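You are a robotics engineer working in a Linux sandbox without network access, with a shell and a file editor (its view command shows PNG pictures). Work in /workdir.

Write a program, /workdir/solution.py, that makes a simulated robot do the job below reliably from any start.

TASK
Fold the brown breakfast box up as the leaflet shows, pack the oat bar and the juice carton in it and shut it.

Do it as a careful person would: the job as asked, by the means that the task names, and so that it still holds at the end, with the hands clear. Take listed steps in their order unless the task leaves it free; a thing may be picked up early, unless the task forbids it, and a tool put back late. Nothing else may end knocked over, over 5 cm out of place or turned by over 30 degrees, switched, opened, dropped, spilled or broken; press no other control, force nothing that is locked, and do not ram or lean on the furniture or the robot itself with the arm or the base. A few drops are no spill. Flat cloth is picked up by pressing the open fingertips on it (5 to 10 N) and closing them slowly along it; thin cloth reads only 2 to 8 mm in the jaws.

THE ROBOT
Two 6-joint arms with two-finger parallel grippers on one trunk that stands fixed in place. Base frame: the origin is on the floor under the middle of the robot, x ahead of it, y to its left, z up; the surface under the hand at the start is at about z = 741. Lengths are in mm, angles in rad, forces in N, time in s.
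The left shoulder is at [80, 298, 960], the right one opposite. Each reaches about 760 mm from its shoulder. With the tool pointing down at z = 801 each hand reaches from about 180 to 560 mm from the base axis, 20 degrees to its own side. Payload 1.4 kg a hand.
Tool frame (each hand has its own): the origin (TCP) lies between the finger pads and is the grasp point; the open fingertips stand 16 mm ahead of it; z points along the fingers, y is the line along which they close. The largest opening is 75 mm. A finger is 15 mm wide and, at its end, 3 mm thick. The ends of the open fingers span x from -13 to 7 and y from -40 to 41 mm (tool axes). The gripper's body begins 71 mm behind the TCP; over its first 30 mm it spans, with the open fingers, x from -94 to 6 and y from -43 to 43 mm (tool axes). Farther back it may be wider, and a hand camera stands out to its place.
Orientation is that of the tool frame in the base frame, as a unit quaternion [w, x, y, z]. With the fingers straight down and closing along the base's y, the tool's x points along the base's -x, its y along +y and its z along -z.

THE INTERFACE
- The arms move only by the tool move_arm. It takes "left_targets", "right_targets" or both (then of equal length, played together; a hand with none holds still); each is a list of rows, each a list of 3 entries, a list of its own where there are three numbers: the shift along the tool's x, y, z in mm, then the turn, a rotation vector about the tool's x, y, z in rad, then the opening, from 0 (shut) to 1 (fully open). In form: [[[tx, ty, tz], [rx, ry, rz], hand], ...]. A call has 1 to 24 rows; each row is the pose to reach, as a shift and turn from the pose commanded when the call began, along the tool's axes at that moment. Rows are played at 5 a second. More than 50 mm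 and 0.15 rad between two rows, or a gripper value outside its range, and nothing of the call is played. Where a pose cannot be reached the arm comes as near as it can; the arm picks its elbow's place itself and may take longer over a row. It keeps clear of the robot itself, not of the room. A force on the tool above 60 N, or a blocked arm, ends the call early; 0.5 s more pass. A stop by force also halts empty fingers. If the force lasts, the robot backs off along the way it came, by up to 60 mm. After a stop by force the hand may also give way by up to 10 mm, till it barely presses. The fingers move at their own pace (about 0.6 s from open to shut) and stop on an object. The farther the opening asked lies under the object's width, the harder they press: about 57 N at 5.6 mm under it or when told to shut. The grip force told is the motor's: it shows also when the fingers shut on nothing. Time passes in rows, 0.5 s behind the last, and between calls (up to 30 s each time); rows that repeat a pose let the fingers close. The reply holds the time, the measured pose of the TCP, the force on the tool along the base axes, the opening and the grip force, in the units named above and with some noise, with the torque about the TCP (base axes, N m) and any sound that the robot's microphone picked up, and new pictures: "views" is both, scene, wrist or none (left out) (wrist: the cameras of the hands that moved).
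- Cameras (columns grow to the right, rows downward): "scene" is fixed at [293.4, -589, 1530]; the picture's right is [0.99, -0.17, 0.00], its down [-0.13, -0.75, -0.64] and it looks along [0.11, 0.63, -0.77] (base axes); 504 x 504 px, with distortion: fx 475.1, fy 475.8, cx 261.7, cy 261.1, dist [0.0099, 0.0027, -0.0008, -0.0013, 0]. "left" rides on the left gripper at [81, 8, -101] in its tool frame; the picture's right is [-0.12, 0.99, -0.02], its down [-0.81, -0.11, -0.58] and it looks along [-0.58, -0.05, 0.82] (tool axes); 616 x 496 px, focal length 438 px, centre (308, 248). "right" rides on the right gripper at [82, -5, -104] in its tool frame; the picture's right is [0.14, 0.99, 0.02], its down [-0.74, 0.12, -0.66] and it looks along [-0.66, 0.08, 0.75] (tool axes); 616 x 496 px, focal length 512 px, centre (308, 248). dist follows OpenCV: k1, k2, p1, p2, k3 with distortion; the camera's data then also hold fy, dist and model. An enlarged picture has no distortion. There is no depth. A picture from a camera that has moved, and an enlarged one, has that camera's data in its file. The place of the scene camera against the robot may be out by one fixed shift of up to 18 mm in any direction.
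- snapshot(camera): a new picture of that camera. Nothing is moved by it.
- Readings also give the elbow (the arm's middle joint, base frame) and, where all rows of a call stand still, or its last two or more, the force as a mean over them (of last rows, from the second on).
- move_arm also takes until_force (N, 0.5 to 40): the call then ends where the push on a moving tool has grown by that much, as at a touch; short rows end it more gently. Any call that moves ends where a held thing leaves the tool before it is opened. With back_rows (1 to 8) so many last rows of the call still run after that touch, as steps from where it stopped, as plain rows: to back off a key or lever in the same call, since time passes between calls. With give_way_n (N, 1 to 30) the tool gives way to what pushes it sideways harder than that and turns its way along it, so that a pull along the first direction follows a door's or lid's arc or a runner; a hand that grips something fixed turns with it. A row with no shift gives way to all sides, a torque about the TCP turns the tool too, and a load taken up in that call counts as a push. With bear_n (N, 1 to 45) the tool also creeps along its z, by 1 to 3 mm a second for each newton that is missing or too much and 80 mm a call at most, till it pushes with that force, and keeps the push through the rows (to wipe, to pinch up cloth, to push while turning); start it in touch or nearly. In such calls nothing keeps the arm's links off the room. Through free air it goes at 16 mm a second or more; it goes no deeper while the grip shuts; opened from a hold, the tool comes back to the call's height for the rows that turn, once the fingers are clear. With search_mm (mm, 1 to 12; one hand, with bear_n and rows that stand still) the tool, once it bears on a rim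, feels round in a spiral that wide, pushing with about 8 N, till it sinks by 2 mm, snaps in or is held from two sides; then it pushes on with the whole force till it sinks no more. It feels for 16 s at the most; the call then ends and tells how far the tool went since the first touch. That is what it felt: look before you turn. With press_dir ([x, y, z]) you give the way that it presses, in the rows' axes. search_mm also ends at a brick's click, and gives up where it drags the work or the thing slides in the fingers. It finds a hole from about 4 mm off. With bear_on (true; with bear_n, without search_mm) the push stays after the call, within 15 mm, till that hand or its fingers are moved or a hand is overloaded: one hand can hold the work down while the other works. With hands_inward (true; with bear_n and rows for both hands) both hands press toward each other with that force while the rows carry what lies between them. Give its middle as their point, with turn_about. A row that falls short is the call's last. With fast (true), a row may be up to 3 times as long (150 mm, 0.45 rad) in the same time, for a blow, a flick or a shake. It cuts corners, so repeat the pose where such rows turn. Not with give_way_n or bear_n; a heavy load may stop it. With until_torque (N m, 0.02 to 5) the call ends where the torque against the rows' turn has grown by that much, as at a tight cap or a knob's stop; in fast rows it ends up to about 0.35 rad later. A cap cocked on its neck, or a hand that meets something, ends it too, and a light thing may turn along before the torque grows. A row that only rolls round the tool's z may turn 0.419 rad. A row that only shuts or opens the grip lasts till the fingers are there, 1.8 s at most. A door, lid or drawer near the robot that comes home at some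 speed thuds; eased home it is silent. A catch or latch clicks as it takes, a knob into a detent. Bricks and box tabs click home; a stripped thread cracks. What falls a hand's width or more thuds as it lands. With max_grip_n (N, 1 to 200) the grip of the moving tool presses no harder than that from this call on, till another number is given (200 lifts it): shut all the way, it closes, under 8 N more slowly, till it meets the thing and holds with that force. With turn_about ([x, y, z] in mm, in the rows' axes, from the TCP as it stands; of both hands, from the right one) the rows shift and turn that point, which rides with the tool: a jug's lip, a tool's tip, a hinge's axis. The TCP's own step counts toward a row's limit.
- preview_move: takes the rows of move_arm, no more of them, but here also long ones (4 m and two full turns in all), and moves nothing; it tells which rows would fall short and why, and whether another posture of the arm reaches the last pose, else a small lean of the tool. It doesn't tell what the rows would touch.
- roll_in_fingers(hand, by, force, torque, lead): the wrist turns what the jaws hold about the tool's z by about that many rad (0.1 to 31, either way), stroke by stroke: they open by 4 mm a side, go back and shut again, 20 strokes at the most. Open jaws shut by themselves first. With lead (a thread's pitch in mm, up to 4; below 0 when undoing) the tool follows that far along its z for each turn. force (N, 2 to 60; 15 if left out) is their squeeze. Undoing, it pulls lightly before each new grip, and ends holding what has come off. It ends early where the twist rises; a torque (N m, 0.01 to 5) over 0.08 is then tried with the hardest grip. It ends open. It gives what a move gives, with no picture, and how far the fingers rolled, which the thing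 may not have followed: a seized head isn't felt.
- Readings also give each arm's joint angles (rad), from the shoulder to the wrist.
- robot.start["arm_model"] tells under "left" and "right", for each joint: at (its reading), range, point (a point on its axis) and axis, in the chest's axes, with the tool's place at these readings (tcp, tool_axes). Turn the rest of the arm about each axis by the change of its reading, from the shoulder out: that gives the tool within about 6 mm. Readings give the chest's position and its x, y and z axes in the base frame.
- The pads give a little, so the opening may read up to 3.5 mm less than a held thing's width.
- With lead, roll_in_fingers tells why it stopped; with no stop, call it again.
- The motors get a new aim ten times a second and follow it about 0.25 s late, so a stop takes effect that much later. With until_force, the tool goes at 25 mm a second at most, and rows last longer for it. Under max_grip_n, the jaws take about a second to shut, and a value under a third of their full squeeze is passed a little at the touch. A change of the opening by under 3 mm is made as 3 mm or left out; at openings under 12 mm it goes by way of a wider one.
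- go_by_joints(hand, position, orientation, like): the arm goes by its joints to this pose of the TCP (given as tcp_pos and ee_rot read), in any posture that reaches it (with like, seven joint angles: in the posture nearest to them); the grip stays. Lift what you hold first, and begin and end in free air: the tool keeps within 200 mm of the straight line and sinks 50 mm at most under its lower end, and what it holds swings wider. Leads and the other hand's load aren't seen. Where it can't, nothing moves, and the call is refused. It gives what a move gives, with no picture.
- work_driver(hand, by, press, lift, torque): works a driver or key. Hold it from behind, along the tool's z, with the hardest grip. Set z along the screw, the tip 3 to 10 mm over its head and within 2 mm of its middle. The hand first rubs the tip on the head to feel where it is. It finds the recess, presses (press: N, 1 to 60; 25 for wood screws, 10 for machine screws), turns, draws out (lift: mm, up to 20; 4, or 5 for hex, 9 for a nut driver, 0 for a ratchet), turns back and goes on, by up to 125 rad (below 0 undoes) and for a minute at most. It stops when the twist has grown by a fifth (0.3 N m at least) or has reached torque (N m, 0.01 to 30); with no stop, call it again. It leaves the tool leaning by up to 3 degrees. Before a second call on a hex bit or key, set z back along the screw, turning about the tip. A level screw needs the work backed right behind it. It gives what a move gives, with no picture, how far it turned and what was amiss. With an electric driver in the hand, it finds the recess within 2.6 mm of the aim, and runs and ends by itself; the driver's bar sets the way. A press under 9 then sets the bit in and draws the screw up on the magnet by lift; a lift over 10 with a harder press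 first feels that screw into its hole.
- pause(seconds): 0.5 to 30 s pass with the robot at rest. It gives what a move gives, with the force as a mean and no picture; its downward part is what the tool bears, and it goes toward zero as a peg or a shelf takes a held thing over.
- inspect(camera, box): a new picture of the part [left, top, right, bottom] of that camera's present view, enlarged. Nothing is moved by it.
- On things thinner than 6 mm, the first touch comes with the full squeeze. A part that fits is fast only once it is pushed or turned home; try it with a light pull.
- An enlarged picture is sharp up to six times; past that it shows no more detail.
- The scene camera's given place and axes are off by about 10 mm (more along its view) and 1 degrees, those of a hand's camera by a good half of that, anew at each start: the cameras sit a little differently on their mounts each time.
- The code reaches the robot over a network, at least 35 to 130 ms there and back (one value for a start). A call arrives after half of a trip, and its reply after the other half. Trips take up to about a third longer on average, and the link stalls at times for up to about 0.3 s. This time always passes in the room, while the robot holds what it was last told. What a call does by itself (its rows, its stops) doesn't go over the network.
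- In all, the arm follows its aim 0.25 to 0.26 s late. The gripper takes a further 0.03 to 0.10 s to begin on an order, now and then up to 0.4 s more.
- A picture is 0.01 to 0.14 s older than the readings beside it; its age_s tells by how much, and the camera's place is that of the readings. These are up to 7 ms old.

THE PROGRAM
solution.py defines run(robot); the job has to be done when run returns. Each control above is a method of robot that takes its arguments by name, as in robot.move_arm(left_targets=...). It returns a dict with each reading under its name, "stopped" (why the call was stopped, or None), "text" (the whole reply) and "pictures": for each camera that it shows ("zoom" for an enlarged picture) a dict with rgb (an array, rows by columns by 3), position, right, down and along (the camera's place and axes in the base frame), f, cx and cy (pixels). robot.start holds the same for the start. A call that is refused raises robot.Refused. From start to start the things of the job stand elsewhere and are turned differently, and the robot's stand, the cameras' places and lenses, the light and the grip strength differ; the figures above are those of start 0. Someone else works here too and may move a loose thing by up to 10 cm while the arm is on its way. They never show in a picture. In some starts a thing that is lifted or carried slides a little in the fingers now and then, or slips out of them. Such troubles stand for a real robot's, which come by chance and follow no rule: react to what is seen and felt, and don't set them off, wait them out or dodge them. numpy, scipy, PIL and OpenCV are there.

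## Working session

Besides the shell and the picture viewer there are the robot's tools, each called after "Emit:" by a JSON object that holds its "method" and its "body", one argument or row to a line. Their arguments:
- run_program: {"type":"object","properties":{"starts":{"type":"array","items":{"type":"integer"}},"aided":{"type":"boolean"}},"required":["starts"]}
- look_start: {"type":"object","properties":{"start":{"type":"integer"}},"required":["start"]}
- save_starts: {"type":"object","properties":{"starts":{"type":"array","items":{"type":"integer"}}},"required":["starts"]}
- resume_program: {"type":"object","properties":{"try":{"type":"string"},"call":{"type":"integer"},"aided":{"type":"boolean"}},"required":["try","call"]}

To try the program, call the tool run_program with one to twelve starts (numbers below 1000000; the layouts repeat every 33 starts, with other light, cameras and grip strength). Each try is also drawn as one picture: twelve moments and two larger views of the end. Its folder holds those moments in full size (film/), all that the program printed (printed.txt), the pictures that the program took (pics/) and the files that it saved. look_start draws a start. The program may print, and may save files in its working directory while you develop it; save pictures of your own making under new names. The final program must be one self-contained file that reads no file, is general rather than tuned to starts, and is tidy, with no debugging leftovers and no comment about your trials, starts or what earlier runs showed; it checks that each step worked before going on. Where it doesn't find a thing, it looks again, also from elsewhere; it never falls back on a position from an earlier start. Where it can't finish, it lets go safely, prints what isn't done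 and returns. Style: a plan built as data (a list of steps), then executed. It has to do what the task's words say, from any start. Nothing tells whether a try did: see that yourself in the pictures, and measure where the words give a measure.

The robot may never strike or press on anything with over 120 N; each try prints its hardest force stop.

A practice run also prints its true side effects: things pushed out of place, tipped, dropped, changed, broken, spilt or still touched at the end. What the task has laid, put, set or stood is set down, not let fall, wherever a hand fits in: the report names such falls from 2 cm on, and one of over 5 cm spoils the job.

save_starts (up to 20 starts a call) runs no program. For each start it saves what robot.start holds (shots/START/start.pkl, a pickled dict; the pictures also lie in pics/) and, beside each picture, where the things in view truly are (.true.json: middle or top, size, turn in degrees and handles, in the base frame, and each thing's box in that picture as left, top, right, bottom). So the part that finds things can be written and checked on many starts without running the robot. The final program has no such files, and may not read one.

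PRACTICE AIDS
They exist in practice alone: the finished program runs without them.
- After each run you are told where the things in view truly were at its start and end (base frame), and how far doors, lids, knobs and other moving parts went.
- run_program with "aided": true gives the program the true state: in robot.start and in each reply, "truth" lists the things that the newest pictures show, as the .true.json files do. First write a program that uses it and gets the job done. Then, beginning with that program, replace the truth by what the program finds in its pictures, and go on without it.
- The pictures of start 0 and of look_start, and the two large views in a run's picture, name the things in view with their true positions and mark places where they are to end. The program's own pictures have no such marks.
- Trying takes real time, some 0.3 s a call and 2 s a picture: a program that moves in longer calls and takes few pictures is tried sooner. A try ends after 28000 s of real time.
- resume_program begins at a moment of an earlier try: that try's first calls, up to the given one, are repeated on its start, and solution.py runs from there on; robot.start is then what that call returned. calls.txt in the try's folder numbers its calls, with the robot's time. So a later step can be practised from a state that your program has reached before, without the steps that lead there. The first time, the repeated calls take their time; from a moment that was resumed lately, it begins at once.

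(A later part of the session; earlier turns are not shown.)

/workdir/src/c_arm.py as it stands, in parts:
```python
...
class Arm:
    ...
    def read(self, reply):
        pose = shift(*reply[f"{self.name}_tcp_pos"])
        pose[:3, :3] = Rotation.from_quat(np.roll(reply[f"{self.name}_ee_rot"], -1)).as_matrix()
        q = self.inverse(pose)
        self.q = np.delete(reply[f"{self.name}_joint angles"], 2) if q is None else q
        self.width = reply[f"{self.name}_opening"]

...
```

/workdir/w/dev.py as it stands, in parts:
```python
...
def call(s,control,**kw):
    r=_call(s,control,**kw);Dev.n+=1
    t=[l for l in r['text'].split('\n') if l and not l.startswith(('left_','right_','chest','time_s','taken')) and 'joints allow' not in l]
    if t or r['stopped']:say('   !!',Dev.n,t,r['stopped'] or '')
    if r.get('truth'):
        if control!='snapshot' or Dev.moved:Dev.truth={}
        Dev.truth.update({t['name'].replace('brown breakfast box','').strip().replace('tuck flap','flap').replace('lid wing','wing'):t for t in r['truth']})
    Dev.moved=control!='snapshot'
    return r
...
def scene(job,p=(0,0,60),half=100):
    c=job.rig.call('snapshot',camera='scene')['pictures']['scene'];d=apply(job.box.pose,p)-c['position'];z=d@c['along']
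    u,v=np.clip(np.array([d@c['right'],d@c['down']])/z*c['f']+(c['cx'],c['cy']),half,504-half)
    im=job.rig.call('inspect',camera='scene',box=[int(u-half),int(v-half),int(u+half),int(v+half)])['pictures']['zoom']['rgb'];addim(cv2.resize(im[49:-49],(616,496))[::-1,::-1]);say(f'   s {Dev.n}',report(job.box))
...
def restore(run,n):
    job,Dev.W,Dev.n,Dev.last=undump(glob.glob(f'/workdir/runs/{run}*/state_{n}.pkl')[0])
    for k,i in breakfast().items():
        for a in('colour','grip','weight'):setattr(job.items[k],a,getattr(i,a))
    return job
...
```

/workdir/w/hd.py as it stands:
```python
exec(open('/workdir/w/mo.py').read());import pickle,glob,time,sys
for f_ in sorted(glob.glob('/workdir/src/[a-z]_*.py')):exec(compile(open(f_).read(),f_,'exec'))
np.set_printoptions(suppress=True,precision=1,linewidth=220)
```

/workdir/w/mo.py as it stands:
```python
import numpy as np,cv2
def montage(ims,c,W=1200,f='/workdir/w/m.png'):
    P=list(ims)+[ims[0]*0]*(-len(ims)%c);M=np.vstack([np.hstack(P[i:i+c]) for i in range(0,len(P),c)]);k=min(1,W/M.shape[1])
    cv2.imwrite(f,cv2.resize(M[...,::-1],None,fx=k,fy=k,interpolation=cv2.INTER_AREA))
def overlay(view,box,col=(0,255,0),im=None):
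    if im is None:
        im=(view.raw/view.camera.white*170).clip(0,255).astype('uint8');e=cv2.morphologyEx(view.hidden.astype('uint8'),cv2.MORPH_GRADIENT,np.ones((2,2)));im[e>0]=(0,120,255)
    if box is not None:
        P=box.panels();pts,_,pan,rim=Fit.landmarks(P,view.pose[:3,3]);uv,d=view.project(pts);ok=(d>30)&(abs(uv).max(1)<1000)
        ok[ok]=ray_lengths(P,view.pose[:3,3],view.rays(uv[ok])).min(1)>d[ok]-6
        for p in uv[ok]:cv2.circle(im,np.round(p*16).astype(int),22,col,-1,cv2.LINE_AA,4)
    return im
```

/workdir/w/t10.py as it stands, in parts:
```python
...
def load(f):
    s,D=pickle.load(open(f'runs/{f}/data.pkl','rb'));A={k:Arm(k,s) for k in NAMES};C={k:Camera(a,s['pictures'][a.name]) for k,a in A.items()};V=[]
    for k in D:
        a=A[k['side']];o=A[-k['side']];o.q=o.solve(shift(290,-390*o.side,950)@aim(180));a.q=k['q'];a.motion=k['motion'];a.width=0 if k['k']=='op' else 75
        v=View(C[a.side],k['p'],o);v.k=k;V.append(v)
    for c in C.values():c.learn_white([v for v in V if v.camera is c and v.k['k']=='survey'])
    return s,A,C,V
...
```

```bash
cd /workdir && sed -n '281,292p;307,358p;373,381p;395,479p' w/lab.py; cat runs/067_start1/log.txt | cut -c1-200 | tail -40; ls runs/067_start1/pics | tail -24 | tr '\n' ' '
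```

```text
def mori(sx,az,ld,lean):return ori(az,ld,lean) if sx>0 else ori(180-az,180-ld,lean)
def ear_pose(b,sx,sy,W,E,d=47,h=20,off=4):
    p=(folded({'bw':W,'fw':W})['bw' if sy>0 else 'fw']@[sx*(105+d*cos(E)+off*sin(E)),sy*(66.5+h),1.5+d*sin(E)-off*cos(E),1])[:3]
    K=np.array([[-115,-14,54],[-115,-8,49],[-130,-30,47],[-135,-60,42]] if sy>0 else [[-150,-75,22],[-135,-37,42],[-130,-20,42],[-130,-10,42]])
    return b.P(p,mori(sx,*[np.interp(E,[0,45,100,145],k) for k in K.T]))
def ear_sweep(b,sx,sy,W,E0,E1=145,wait=10):
    h='right' if sx>0 else 'left';go=lambda W,**kw:b.go(**{h[0].upper():W},**kw);pt=lambda E,*a:ear_pose(b,sx,sy,W,E,*a)
    go([(pt(E0,100,70),0),pt(E0-20,95,30),pt(E0-30)] if sy>0 else [(pt(0,80,100),0),pt(E0-35,55,100),pt(E0-35,55)],pr=0)
    go([pt(E) for E in np.linspace(E0-10,90,5)],v=80,pr=0);b.look(cam=h)
    go([pt(E) for E in np.linspace(90,E1,4)[1:]],v=60);b.r.pause(seconds=wait);b.look(cam=h)
    go([pt(E) for E in np.linspace(E1,55,6)[1:]],v=60,pr=0);T=pt(55);go(pose(b.B[:3,:3]@[45*sx,0,65],np.eye(3))@T,pr=0);b.look(cam=h,upd=1)

def carry(b,to,W=92):
    pt=lambda r:b.P([-35,-66.5-r*cos(W),1.5+r*sin(W)],180,270,90-W)
    b.go(L=[(pt(110),40),pt(45)],pr=0);b.go(L=(None,0),hold=3,pr=0)
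    b.B=pose([*to[:2],b.B[2,3]],Rz(to[2]));b.go(L=pt(45),v=40,w=.2);b.settle('left');b.go(L=[(None,30),(None,30),pt(110)],pr=0);b.look(cam='left',upd=1)
def side_fn(b,sx,Y=0,back=30):
    h='right' if sx>0 else 'left';k=h[0]
    def F(p,lean,op,f=(0,0,0)):
        R=Ry(sx*lean)@Rx(back)@ori(-90);return (finger(b,[sx*p[0],Y,p[-1]],R,-np.sign(R[0,1]*sx),op),op,np.array([sx*f[0],0,f[-1]],float))
    def W(o,i,lean,op,f=0,r=46):
        M=folded({'row':o,'rwt':i/2,'riw':i/2})['riw'];return F((M@[184.1+r,0,-1.5,1])[:3],lean,op,M[:3,2]*f)
    return h,(lambda W,**kw:b.go(**{k.upper():W},**kw)),F,W,(lambda o,i:(b.expect(**{k+'ow':o,k+'wt':i/2,k+'iw':i/2}),chk(b,h),b.look(cam=h)))
def side_up(b,sx):
    h,go,F,W,ex=side_fn(b,sx);op=50
    go([F([255,40],10,op),F([255,15],10,op)],pr=0);go(F([255,6],10,op),v=30,pr=0)
    go([F([254,0],10,op,[0,-1.5]),F([250,0],10,op,[-5,-2.5]),F([250,0],10,op,[-5,-1]),F([250,0],10,op,[-5,0]),F([250,0],10,op,[-5,1])],v=30,pr=0)
    go([F([248,15],10,op,[-5,0]),F([243,30],12,op,[-4.5,-.5]),F([236,45],20,op,[-4,-.5]),F([218,62],35,op,[-3,0]),W(38,30,50,op,1)],v=60);ex(38,30)
    go([W(60,20,50,op,1),W(78,12,50,op,1),W(90,10,50,op,1.5)],v=80);ex(90,10)
def ear_grip(sx,sy,W,E,beta,cam=1,d=16,r=30,out=0):
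    a=np.array([sx,0,0.]);t=np.array([0,sy,0.]);u=cos(beta)*a+sin(beta)*t;x=cam*(cos(beta)*t-sin(beta)*a)
    w='b' if sy>0 else 'f';e='rl'[sx<0]+w+'e'
    return folded({w+'w':W,e:E})[e]@pose(a*(105+d)+t*(66.5+r)+[0,0,1.5]+u*out,np.array([x,np.cross(-u,x),-u]).T)
def zoomat(b,h,p,half=60):
    c=b.r.snapshot(camera=h)['pictures'][h];d=(b.B@np.r_[p,1])[:3]-c['position'];z=d@c['along'];u=d@c['right']/z*c['f']+308;v=d@c['down']/z*c['f']+248
    u=np.clip(u,half,616-half);v=np.clip(v,half,496-half)
    r=b.r.inspect(camera=h,box=[int(u-half),int(v-half),int(u+half),int(v+half)]);b.add(r,cv2.resize(r['pictures']['zoom']['rgb'][::-1,::-1],(504,504)))
def angs(b,h,*names):
    r=b.r.snapshot(camera=h);print('     ',{k:t.get('now') for t in r['truth'] for k in[''.join(w[0] for w in t['name'][20:].split())] if k in names})
def side_wall(b,sx,G,fhold=6):
    """G: holder tip pose in box frame"""
    o='L' if sx>0 else 'R';k='r' if sx>0 else 'l'
    h,go,F,W,ex=side_fn(b,sx,15,38);z=lambda:angs(b,h,k+'ow',k+'wt',k+'iw','bw','fw') if not isinstance(b.r,Dry) else 0
    tilt=lambda a:b.B@pose([-108*sx,0,0],Ry(-a*sx))@pose([108*sx,0,0],np.eye(3))@G
    F0=side_fn(b,sx,0,25)[2]
    b.go(**{o:(tilt(7),0),k.upper():[F0([275,60],45,0),F0([268,10],52,0)]});b.look(cam=h)
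    go(F0([232,10],52,0),v=60);b.go(**{o:(tilt(-1),0,[0,0,-fhold]),k.upper():F0([225,30],55,0)},v=60)
    go([W(20,35,58,0,.5),W(40,30,58,0,1),W(60,20,55,0,1),W(78,12,52,0,1),W(90,10,50,0,1.5)],v=80);ex(90,10)
    go([W(90,30,42,0,1.5),W(90,50,30,20,1.5),W(90,70,15,50,2),W(90,90,10,75,2),W(90,105,8,70,2),W(90,120,4,64,2),W(90,135,0,58,2),F([68,26],0,54,[0,-2])],v=60);z();b.expect(**{k+'wt':90,k+'iw':90})
    go([F([108-o/2-c,zz],0,o) for o,zz,c in((42,26,18),(32,26,13),(22,27,8),(14,28,5))],hold=1)
    go(F([104,28],0,0),hold=3);z();go((None,14),hold=1)
    F=side_fn(b,sx,24,46)[2]
    go([F([97.5,32],0,14),F([97.5,21],0,14),(None,14,[0,0,-15])],v=25);z()
    go((None,0,[0,0,-15]),hold=3,max_grip_n=200)
    go((None,0,[0,0,-15]),hold=3,max_grip_n=4)
    go((None,18,[0,0,-20]),hold=3,max_grip_n=200);z()
    go([(None,24),F([93,110],0,24)]);b.look(cam=h,upd=1)
def wall_hold(b,sx,to=None):
    k='R' if sx>0 else 'L';G=pose([105*sx,-25,45],Rx(40)@ori(-90))
    b.go(**{k:[(b.B@G@pose([0,0,-70],np.eye(3)),30),b.B@G]},pr=0);b.go(**{k:(None,0)},hold=3,pr=0)
    if to:b.B=pose([*to[:2],b.B[2,3]],Rz(to[2]))
    b.go(**{k:(b.B@G,0,[0,0,-6])},v=40,w=.2)
def release(b,sx,op=30):
    h='right' if sx>0 else 'left';b.go(**{h[0].upper():[(None,0),(None,op),(None,op),b.a[h].goal@pose([0,0,-70],np.eye(3))]},pr=0)
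def wing_grip(sx,L,w,beta=45,d=45,s=82,out=0):
    a=np.array([sx,0,0.]);t=np.array([0,1,0.]);u=cos(beta)*t+sin(beta)*a;x=cos(beta)*a-sin(beta)*t;k='rl'[sx<0]+'lw'
    return folded({'bw':89,'l':L,k:w})[k]@pose(a*(96.8+d)+t*(135.8+s)+[0,0,1.5]+u*out,np.array([x,np.cross(-u,x),-u]).T)
def flap_fold(b,sx,A=75,W=88.7,lean=55,X=35):
    h='right' if sx>0 else 'left';go=lambda W,**kw:b.go(**{h[0].upper():W},**kw);D=[0,0,-7]
    G=inv(folded({'bw':90})['tf'])@pose([sx*X,66.5,240],mori(sx,0,0,lean));M=lambda f,o=0:b.B@folded({'bw':W,'tf':f})['tf']@G@pose([0,0,-o],np.eye(3))
    go([(b.P([170*sx,40,240],mori(sx,-25,-15,55)),50),M(0,70),M(0)],pr=0);go((None,0),hold=3);b.look(cam=h)
    go([(M(f),0,D) for f in np.linspace(0,A,7)]);b.expect(tf=A);chk(b,h);b.look(cam=h)
    go([(M(f),0,D) for f in np.linspace(A,A/2,4)[1:]]+[(None,0),(None,25),(None,25),M(A/2,70)],pr=0);b.expect(tf=A*.42);b.look(cam=h,upd=1)
def wings_in(b,L1=66,W=104):
    def pt(sx,L,w,off=3,d=35,s=98):
        k='rl'[sx<0]+'lw';return b.P((folded({'bw':89,'l':L,k:w})[k]@[sx*(96.8+d),135.8+s,1.5-off,1])[:3],Ry(sx*50)@Rx(20)@ori(-90))
    M=lambda W,f=(0,0,0):{k:[(pt(sx,*w),0,np.array(f)*[sx,1,1]) for w in W] for k,sx in(('L',-1),('R',1))}
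    b.go(**M([(0,50,40,90),(0,50,25)]),pr=0);b.look(cam='right')
    b.go(**M([(0,50),(0,65),(0,80),(0,92),(0,W)],(-2,0,0)),v=50);b.expect(llw=W,rlw=W);chk(b,'right');b.look(cam='right')
    b.go(**M([(L,W) for L in np.linspace(0,L1,7)[1:]],(-3,0,-1)),v=60);b.expect(l=L1);chk(b,'right');b.r.pause(seconds=8);b.look(cam='right');b.look((0,0,100),110)
    b.go(**M([(L1-3,W,30),(L1-10,W,70)]),v=60,pr=0);b.look(cam='right',upd=1);b.expect(l=35,llw=88,rlw=88)
def flap_in(b,L0=35,f0=36):
    def W(L,f,lean,F=0,off=4,r=44):
        M=folded({'bw':89,'l':L,'tf':f})['tf'];p=(M@[-10,265.3+r,1.5-off,1])[:3];u=np.array([-20,66.5,35])-p
        return (b.P(p,Rx(lean)@ori(-90)),50,F*u/np.linalg.norm(u))
    S=lambda y,z:(b.P([-25-(z-50)*1.3,y,z],180,180,45),0)
    b.go(L=[b.P([-170,80,150],-170,182,45),S(95,130),S(90,50),S(78,50)],R=[b.P([160,-60,250],Rx(20)@ori(-90)),W(L0,f0,20,0,50),W(L0,f0,20,0,20)],pr=0);b.look(cam='right')
    b.go(R=[W(L0,f0,20),W(45,f0+5,25,1),W(52,55,35,2),W(54,70,45,3),W(54,85,55,3.5)],v=50);b.expect(l=54,tf=85);chk(b,'right');b.look(cam='right')
    b.go(R=[W(54,100,62,4),W(54,116,68,4.5)],L=(None,0,[0,-3,0]),v=50);b.expect(l=54,tf=116);chk(b,'right');b.look(cam='right')
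    b.go(R=[W(62,116,68,4.5),W(69,114,68,4.5)],v=40);b.expect(l=69,tf=114);chk(b,'right');b.look(cam='right');b.look((0,0,100),110)
    b.go(R=[W(69,104,68,0),W(62,104,58,0,25)],L=[S(78,50),S(95,50),S(95,150),b.P([-190,50,150],-150,190,45)],v=80,pr=0);b.look(cam='right',upd=1);b.expect(l=70,tf=103)
def lid_press(b,F=15):
    W=lambda L,F=0,off=3:(b.P((folded({'bw':89,'l':L})['l']@[0,250,1.5-off,1])[:3],Rx(15)@ori(-90)),60,[0,0,-F])
    b.go(R=[b.P([10,-80,160],Rx(35)@ori(-90)),W(65,0,30),W(70)],pr=0);b.go(R=[W(80,2),W(90,4)],v=40);b.look(cam='right')
    b.go(R=W(90,F),hold=2);b.r.pause(seconds=5);b.look(cam='right');b.go(R=[W(90),W(90,0,80)],pr=0);b.r.pause(seconds=10);b.look(cam='right');b.look((0,0,100),110)
def wings(b,to,L1=37,beta=45):
    G=lambda sx,*w:(b.B@wing_grip(sx,*w[:2],beta,46,80,out=w[2]),*w[3:]);M=lambda W:{k:[G(sx,*w) for w in W] for k,sx in(('L',-1),('R',1))}
    b.go(**M([(0,0,80,50),(0,0,0,50)]),pr=0);b.go(**M([(0,0,0,0)]),hold=3)
    b.go(**M([(0,w,0,0) for w in(15,30,45)]),pr=0);b.B=pose([*to[:2],b.B[2,3]],Rz(to[2]));b.expect(llw=45,rlw=45)
    b.go(**M([(0,w,0,0) for w in(45,60,75,90,96)]),v=60,pr=0);b.expect(llw=96,rlw=96);b.look(cam='left')
    b.go(**M([(L,96,0,0,[0,0,-2]) for L in np.linspace(0,L1,5)[1:]]+[(L1,90,0,0)]),v=60);b.expect(l=L1,llw=90,rlw=90);chk(b,'left');b.look(cam='right')
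    b.go(R=[G(1,L1,88,0,20),G(1,L1,88,0,20),G(1,L1-5,86,40,20),G(1,15,60,60,20),G(1,0,50,80,20)],v=80,pr=0);b.look(cam='right',upd=0)
    def W(L,f,lean,F=0,off=4,r=44,X=0):
        M=folded({'bw':89,'l':L,'tf':f})['tf'];p=(M@[X,265.3+r,1.5-off,1])[:3];u=np.array([X,66.5,35])-p
        return (b.P(p,Rx(lean)@ori(-90)),50,F*u/np.linalg.norm(u))
    H=lambda off:(b.P((folded({'bw':89,'l':L1,'tf':34})['tf']@[50,300,-off,1])[:3],Ry(35)@Rx(20)@ori(-90)),0)
    b.go(R=[H(60),H(20),H(2)],v=80);b.look(cam='right')
    b.go(L=[G(-1,L1,88,0,20),G(-1,L1,88,0,20),G(-1,L1-5,86,40,20),G(-1,15,60,60,20),G(-1,10,20,60,20)],v=80,pr=0);b.look(cam='right',upd=1)
    S=lambda y,z:(b.P([-20-(z-52)*1.1,y+4,z],205,202,40),0)
    b.go(R=[W(46,34,22)]);b.expect(l=46);b.look(cam='right',upd=1)
    V=b.P([-150,90,100],205,205,48);b.go(L=[(V,0),S(96,56),S(84,52)],pr=0)
    b.go(R=[W(50,42,25,1),W(53,55,35,2),W(54,70,45,3),W(54,85,55,3.5)],v=50);b.expect(l=54,tf=85);chk(b,'right');b.look(cam='right')
    b.go(R=[W(54,100,62,4),W(54,116,68,4.5)],L=(None,0,[0,-3,0]),v=50);b.expect(l=54,tf=116);chk(b,'right');b.look(cam='right')
    b.go(R=[W(62,116,68,4.5),W(69,114,68,4.5)],v=40);b.expect(l=69,tf=114);chk(b,'right');b.look(cam='right');b.look((0,0,100),110)
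    b.go(R=[W(69,104,68,0),W(62,104,58,0,25)],L=[S(84,52),S(96,56),V,b.P([-190,20,150],-150,200,45)],v=80,pr=0);b.look(cam='right',upd=1);b.expect(l=70,tf=103)
def pack(b,h,c,yaw,size,grip,at,lean=20,yl=0):
    sx=1 if h=='right' else -1;go=lambda W,**kw:b.go(**{h[0].upper():W},**kw);z0=b.B[2,3];sh=np.degrees(np.arctan2(300*SIDE[h]-c[1],60-c[0]))
    az=max((yaw,yaw+180),key=lambda a:cos(a-sh));zt=max(6,size[2]/2-8)+yl*.45;back=(size[2]/2-zt)*sin(lean)/cos(lean)
    G=lambda z:pose([c[0]-back*cos(az),c[1]-back*sin(az),z0+z],Ry(-yl-(z-zt)*.15)@ori(az,az,lean));op=min(75,size[1]+24)
    go([(G(70),op),G(zt+25)],pr=0);b.look(cam=h);go(G(zt),v=50);b.settle(h);go((None,0),hold=6,max_grip_n=grip);print(b.last[h+'_grip_force']);go(G(40),v=60);b.look(cam=h)
    Q=lambda z,dx=0:b.P([at[0]-back*sx+dx*sx,at[1],z],Rx(yl*.5)@mori(sx,0,0,lean+max(z-40,0)*.2))
    go([Q(100,170)@pose([0,25*sx,0],np.eye(3)),Q(100)]);b.look(cam=h);go([Q(40),Q(zt+3)],v=60);b.settle(h);b.look(cam=h);go((None,size[1]+9),hold=3,max_grip_n=200);go(Q(100),v=80);b.look(cam=h,upd=1)
def nudge(b,h,X,w):
    sx=1 if h=='right' else -1;go=lambda W,**kw:b.go(**{h[0].upper():W},**kw);Q=lambda y,z:b.P([X,y,z],mori(sx,0,0,20))
    go([(Q(-28,80),0),Q(-28,10)],v=80);go(Q(60-w-4,10),v=40);b.look(cam=h);go([Q(0,12),Q(0,110)],v=80);b.look(cam=h,upd=1)
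def back_up(b,sx,to,A=66):
    h='right' if sx>0 else 'left';k=h[0].upper();o='left' if sx>0 else 'right';O=o[0].upper();go=lambda W,**kw:b.go(**{k:W},**kw);y=103;E=45
    R=ori(-90,90-90*sx,90-E)@Ry(22);side=np.sign(R[0,1]*sx);F=lambda p,op:(finger(b,p,R,side,op),op)
    pt=lambda r,a,d=1.5:[sx*(105+r*cos(a)+d*sin(a)),y,1.5+r*sin(a)-d*cos(a)]
    go([F([sx*185,y,35],36),F([sx*180,y,7],36),F([sx*148,y,7],36),F(pt(42,25),36),F(pt(38,E),30),F(pt(16,E),20),F(pt(16,E),12)],v=80,pr=0)
    T=pose(pt(16,E,0),R);go((b.B@T,0),hold=3,max_grip_n=200)
    e=h[0]+'be';ang=lambda a:{'bw':a,e:E};G=inv(folded(ang(0))[e])@T;M=lambda a:b.B@folded(ang(a))[e]@G
    up(b,o);b.go(**{O:b.P([-240*sx,-30,80],-90,0,0)},pr=0)
    go([M(a) for a in np.linspace(0,A,7)[1:]],pr=0)
    b.B=pose([390,-25*sx,b.B[2,3]],Rz(-90+12*sx));go(M(A),v=60);b.expect(**ang(A));Bc=b.B.copy();b.look(cam=h,upd=1)
    W=b.ang.get('bw',A);H=lambda W,out=0:b.B@ear_grip(-sx,1,W,0,46,d=-13,r=33,out=out)
    b.go(**{O:[(H(W,95),40),H(W)]},pr=0);b.go(**{O:(None,0)},hold=3);b.look(cam=o)
    go([(None,25),(None,25),b.a[h].goal@pose([0,0,-70],np.eye(3))],v=80,pr=0)
    b.go(**{O:[(H(a),0) for a in np.linspace(W,94,4)],k:b.P([260*sx,0,120],mori(sx,-60,-20,35))});b.B=pose([*to[:2],b.B[2,3]],Rz(to[2]));b.go(**{O:H(94)},v=50);a=b.a[o];a.trim=a.des-a.q;b.go(**{O:[H(94),(None,0,[0,0,-1])]});b.expect(bw=92,**{e:20});b.look(cam=h,upd=1)
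def front_up(b,sx,A=105):
    G=inv(b.B)@b.a['left' if sx>0 else 'right'].goal
    h='right' if sx>0 else 'left';k=h[0].upper();O='L' if sx>0 else 'R';go=lambda W,**kw:b.go(**{k:W},**kw)
    tilt=lambda a:b.B@pose([-108*sx,0,0],Ry(-a*sx))@pose([108*sx,0,0],np.eye(3))
    g=lambda W,E,out=0:ear_grip(sx,-1,W,E,42,d=22,r=36,out=out);sh=lambda x,z:pose([sx*x,0,z],np.eye(3))
    b.go(**{O:(tilt(8)@G,0),k:[(tilt(8)@sh(60,50)@g(0,40),50),tilt(8)@sh(50,-14)@g(0,40)]},pr=0);b.look(cam=h)
    go([tilt(8)@sh(8,-14)@g(0,40),(tilt(8)@sh(0,-6)@g(0,40),24)],v=50,pr=0);b.look(cam=h);go((tilt(8)@g(0,40),0),hold=3);b.look(cam=h)
    b.go(**{O:(b.B@G,0,[0,0,-2]),k:(b.B@g(0,52),0)},v=60,pr=0);E=lambda W:np.interp(W,[0,40,80,A],[52,35,-10,-5])
    go([(b.B@g(W,E(W)),0,[0,0,-2]) for W in np.linspace(0,A,8)]);b.expect(fw=A,**{h[0]+'fe':-20});chk(b,h);b.look(cam=h)
    go([b.B@g(80,0),b.B@g(60,5),(None,25),(None,25),b.B@g(58,5,70)],v=80,pr=0);b.expect(fw=52,**{h[0]+'fe':0});b.look(cam=h,upd=1)
def front_press(b,sx,A1=160,F=20,X=-35):
    h='right' if sx>0 else 'left';k=h[0].upper();O='L' if sx>0 else 'R';go=lambda W,**kw:b.go(**{k:W},**kw);P=lambda p,l:b.P([X*sx,*p],Ry(12*sx)@mori(sx,0,-90,l))
    pt=lambda A,r=56,d=3:P([-66.5-r*cos(A)-d*sin(A),1.5+r*sin(A)-d*cos(A)],np.interp(A,[40,140],[25,12]))
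    f=lambda A,F:(F or np.interp(A,[50,90,140],[0,3.5,6]))*np.array([0,sin(min(A,150)),cos(min(A,150))])
    W=lambda A,F=None:(pt(A),0,f(A,F));H=lambda A,F=None:(None,0,[0,-max(0,f(A,F)@[0,1,.4*(A>90)]-.5),-1])
    go([(P([-135,100],15),0),P([-130,25],22)],pr=0)
    S=[55,65,78,90,100,110,120,130,138];b.go(**{k:[W(A) for A in S],O:[H(A) for A in S]},v=60);b.look(cam=h)
    b.go(**{k:[W(142,10),W(150,F),W(A1,F)],O:[H(142,10),H(A1,F)]},v=40);b.look(cam=h);b.r.pause(seconds=15);b.look(cam=h);b.expect(fw=160);chk(b,h)
    b.go(**{k:[W(130),W(115)]+[pt(A) for A in(100,85,70,60)]+[P([-110,120],15)],O:[H(130),H(110),H(70),H(50)]},v=50,pr=0);b.look(cam=h,upd=1)
== 0: 0 find the things and calibrate
box [408.4 179.  745.8] -158 far 671
[  1.   -3.7  -0.5   5.7   2.2   0.1  -9.6  -8.7  -4.4  -2.6  -5.3  -6.2  -3.   -2.    1.1  11.2  -1.7 -35.4  -0.4   0.7   0.1   0.3  -4.2] [1.1 1.  1.  0.8 0.8 0.7] [0.  3.  4.  1.2 0.1 0. ]
[ -2.6  -1.2  -0.4  -5.8  -2.2  -0.2   4.  -14.   -3.9  -7.8  -1.9  13.6   2.4  -6.4  -0.8 -37.    9.1 -11.8  -0.2   0.4  -0.3   0.5  -4. ] [1.2 1.  1.1 0.8 0.8 0.8] [0.  3.9 2.2 2.9 0.2 0. ]
== 82: 1 put the oat bar aside
   i 86 oat bar 0.7 [512.4 417.9] 162 [104.7  35.8  17.4] ERR [ 0.7 -0.2  0.2] -1 true size [106.0, 37.0, 17.0]
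88 l [0 0 7] e[ 2.8  2.5 -1.3] f[-0.3 -0.3 -0.3] w59.8
91 l [-185 -183    7] e[-0.7 -0.4 -0.5] f[0.1 0.1 0.8] w36.4
92 l [ 0  0 19] e[-2.  -2.   0.1] f[ 0.1  0.1 -0.8] w36.4
93 l [535 385 765] e[1.8 0.5 0.9] f[-0.3 -0.1  1.4] w36.4
94 l [535 385 753] e[-3.7 -1.2 -1.3] f[0.4 0.1 1.1] w36.4
95 l [531 384 803] e[8.4 0.9 7.9] f[-0.8 -0.1 -1.6] w74.9
   i 99 oat bar 0.6 [533.  383.9] 10 [104.4  35.7  17.6] ERR [ 1.3 -1.2  0.3] -0 true size [106.0, 37.0, 17.0]
== 100: 2 put the juice carton aside
   i 106 juice carton 1.4 [275.6 -46.9] 1 [75.9 44.2 29.7] ERR [-0.1  1.5 -0.6] 0 true size [45.0, 76.0, 31.0]
108 r [1 0 7] e[-3.5 -1.7 -0.7] f[0.5 0.  0.9] w67.9
111 r [207 161   7] e[ 0.7 -0.8 -1. ] f[-0.   0.3  1.3] w42.3
112 r [ 1  0 19] e[ 0.3  1.6 -0.2] f[ 0.  -0.3  2.3] w42.3
114 r [ 536 -385  765] e[ 3.3 -1.5 -0.2] f[-0.7  0.2  2.8] w42.3
115 r [ 536 -385  753] e[-4.5 -0.6 -1.1] f[0.3 0.1 2.1] w42.3
116 r [ 531 -384  803] e[ 7.6 -2.2 12.7] f[-0.4  0.2 -3.5] w74.9
   i 121 juice carton 3.3 [ 554.5 -391.2] -7 [55.9 32.5 31.1] ERR [20.  -4.3  0.1] 2 true size [45.0, 76.0, 31.0]
   i 126 juice carton 3.4 [ 559.1 -383.2] 123 [61.5 35.8 29.6] ERR [24.7  3.7 -0.7] -48 true size [45.0, 76.0, 31.0]
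   i 130 juice carton 2.8 [ 532.  -387.6] -9 [74.9 43.6 29.9] ERR [-2.5 -0.7 -0.5] -0 true size [45.0, 76.0, 31.0]
   i 135 juice carton 3.2 [ 554.1 -388.8] 154 [54.8 31.9 30.9] ERR [19.7 -1.9 -0. ] -17 true size [45.0, 76.0, 31.0]
TROUBLE 135 the juice carton is not to be found ['put_aside:119', 'find_item:85']
122_left.json 122_left.png 124_left.json 124_left.png 129_right.json 129_right.png 133_right.json 133_right.png 146_right.json 146_right.png 150_right.json 150_right.png 153_right.json 153_right.png 155_right.json 155_right.png 158_right.json 158_right.png 160_right.json 160_right.png 162_right.json 162_right.png 166_right.json 166_right.png 
```

```bash
cd /workdir && cat > /tmp/a.py <<'E'
exec(open('/workdir/w/hd.py').read())
ims=[cv2.imread(f'/workdir/runs/067_start1/pics/{n}_right.png')[...,::-1] for n in (129,133,146,150,153,155)]
montage(ims,3,1200)
E
python /tmp/a.py
```

```text
(no output)
```

View /workdir/w/m.png

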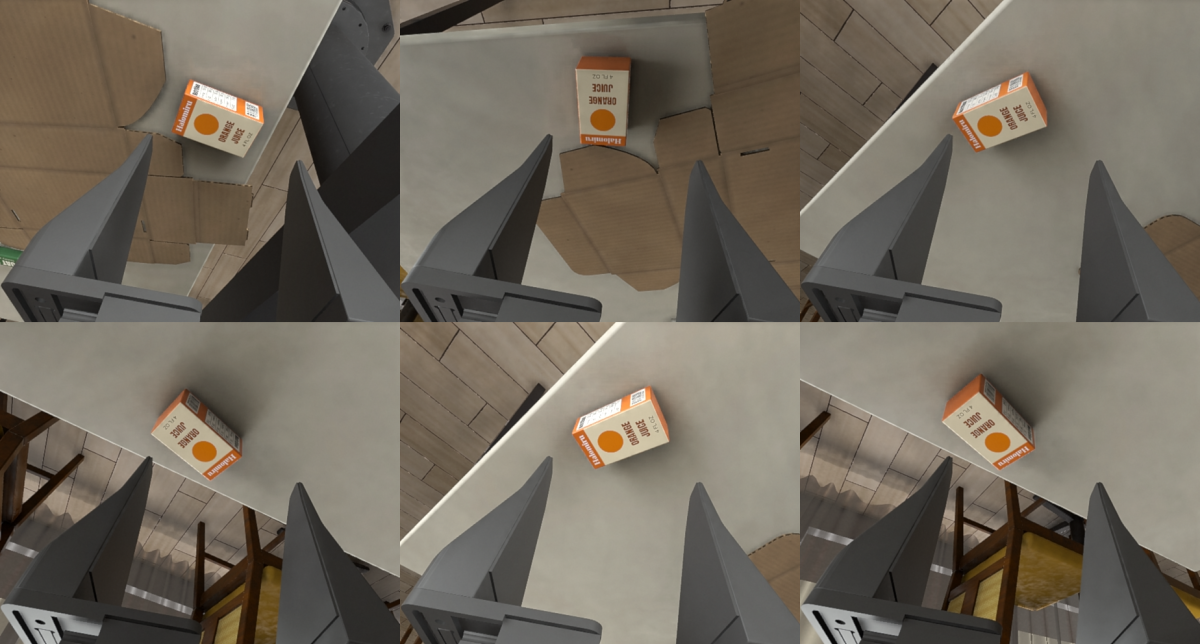

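```bash
cd /workdir && cat > /tmp/a.py <<'E'
exec(open('/workdir/w/hd.py').read());import json
ims=[]
for n in range(20):
    c=pickle.load(open(f'/workdir/shots/{n}/start.pkl','rb'))['pictures']['scene']
    T=json.load(open(glob.glob(f'/workdir/shots/{n}/pics/*scene.true.json')[0]));T=T if isinstance(T,list) else T['things']
    z=[t for t in T if t['name']=='brown breakfast box'][0]['centre'][2]
    Y,X=np.meshgrid(np.arange(850,-850,-5.),np.arange(1000,50,-5.));P=np.dstack([X,Y,X*0+z])-c['position'];d=P@c['along']
    im=cv2.remap(c['rgb'],(P@c['right']/d*c['f']+c['cx']).astype('f'),(P@c['down']/d*c['f']+c['cy']).astype('f'),1)
    for y in(-385,385):cv2.circle(im,((850-y)//5,(1000-535)//5),6,(255,0,0),1)
    cv2.putText(im,str(n),(4,20),0,.7,(255,255,0),2);ims.append(im)
montage(ims,4,1360)
E
python /tmp/a.py
```

```text
(no output)
```

View /workdir/w/m.png

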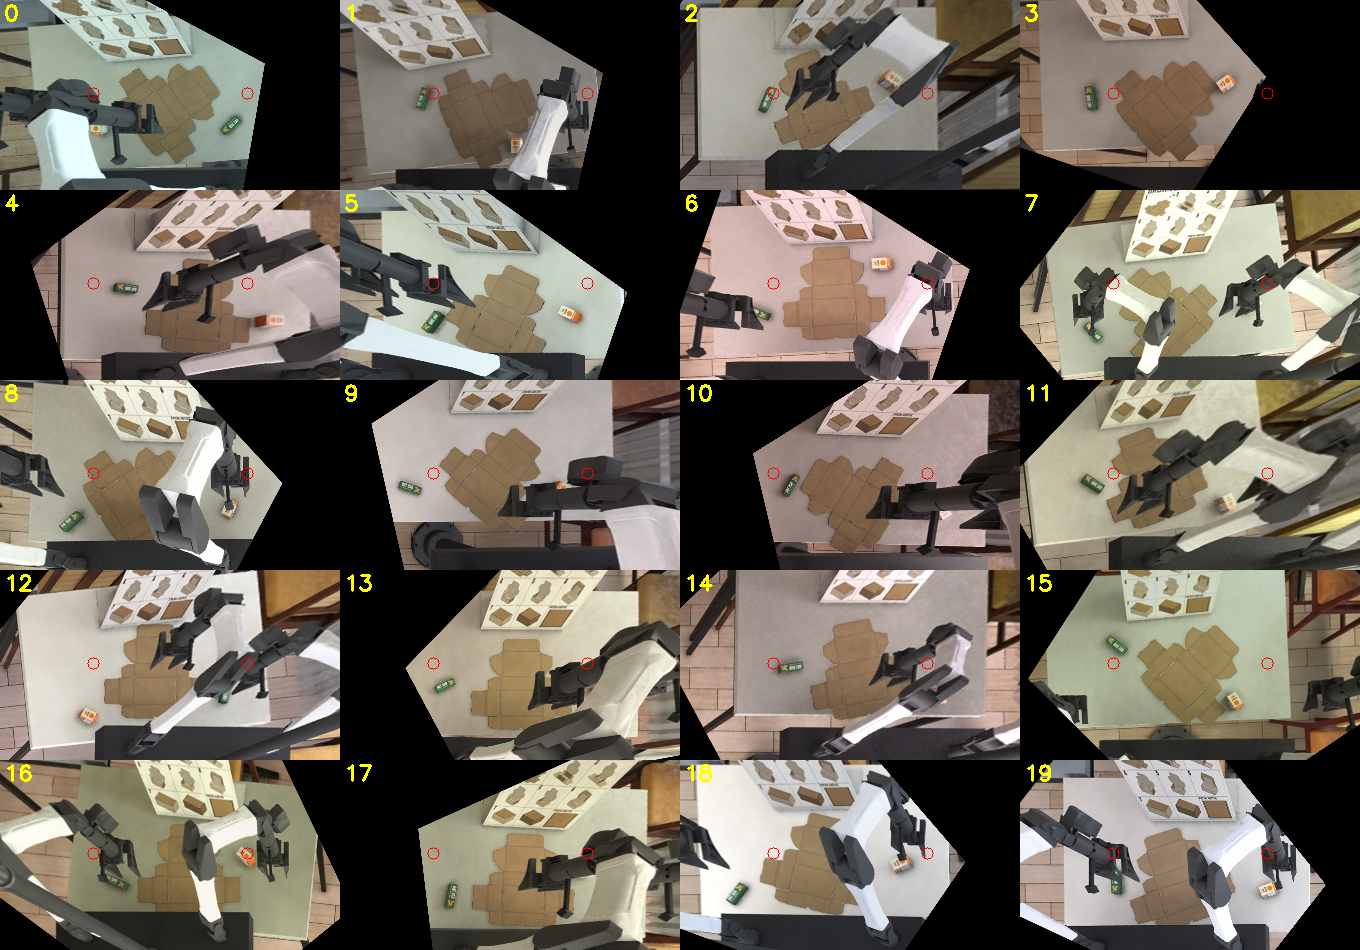

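```bash
cd /workdir && cat > /tmp/a.py <<'E'
exec(open('/workdir/w/dev.py').read())
job=restore('067',100);w=job.cameras[1].white;print(w)
ims=[]
for n in (129,133,146,150):
    raw=cv2.GaussianBlur(cv2.imread(f'/workdir/runs/067_start1/pics/{n}_right.png')[...,::-1].astype('f'),(0,0),.7)+1
    r,g,b=cv2.split(np.log(raw/w));im=raw.clip(0,255).astype('uint8')
    m=(r-b>.7)&(r-g>.3)&(r>-1);o=im.copy();o[m]=(0,255,0)
    ims+=[im[60:280,200:420],o[60:280,200:420],cv2.applyColorMap(((r-g)*400).clip(0,255).astype('uint8'),2)[60:280,200:420,::-1]]
montage(ims,6,1320)
E
python /tmp/a.py
```

```text
[151.3 146.8 133.8]
```

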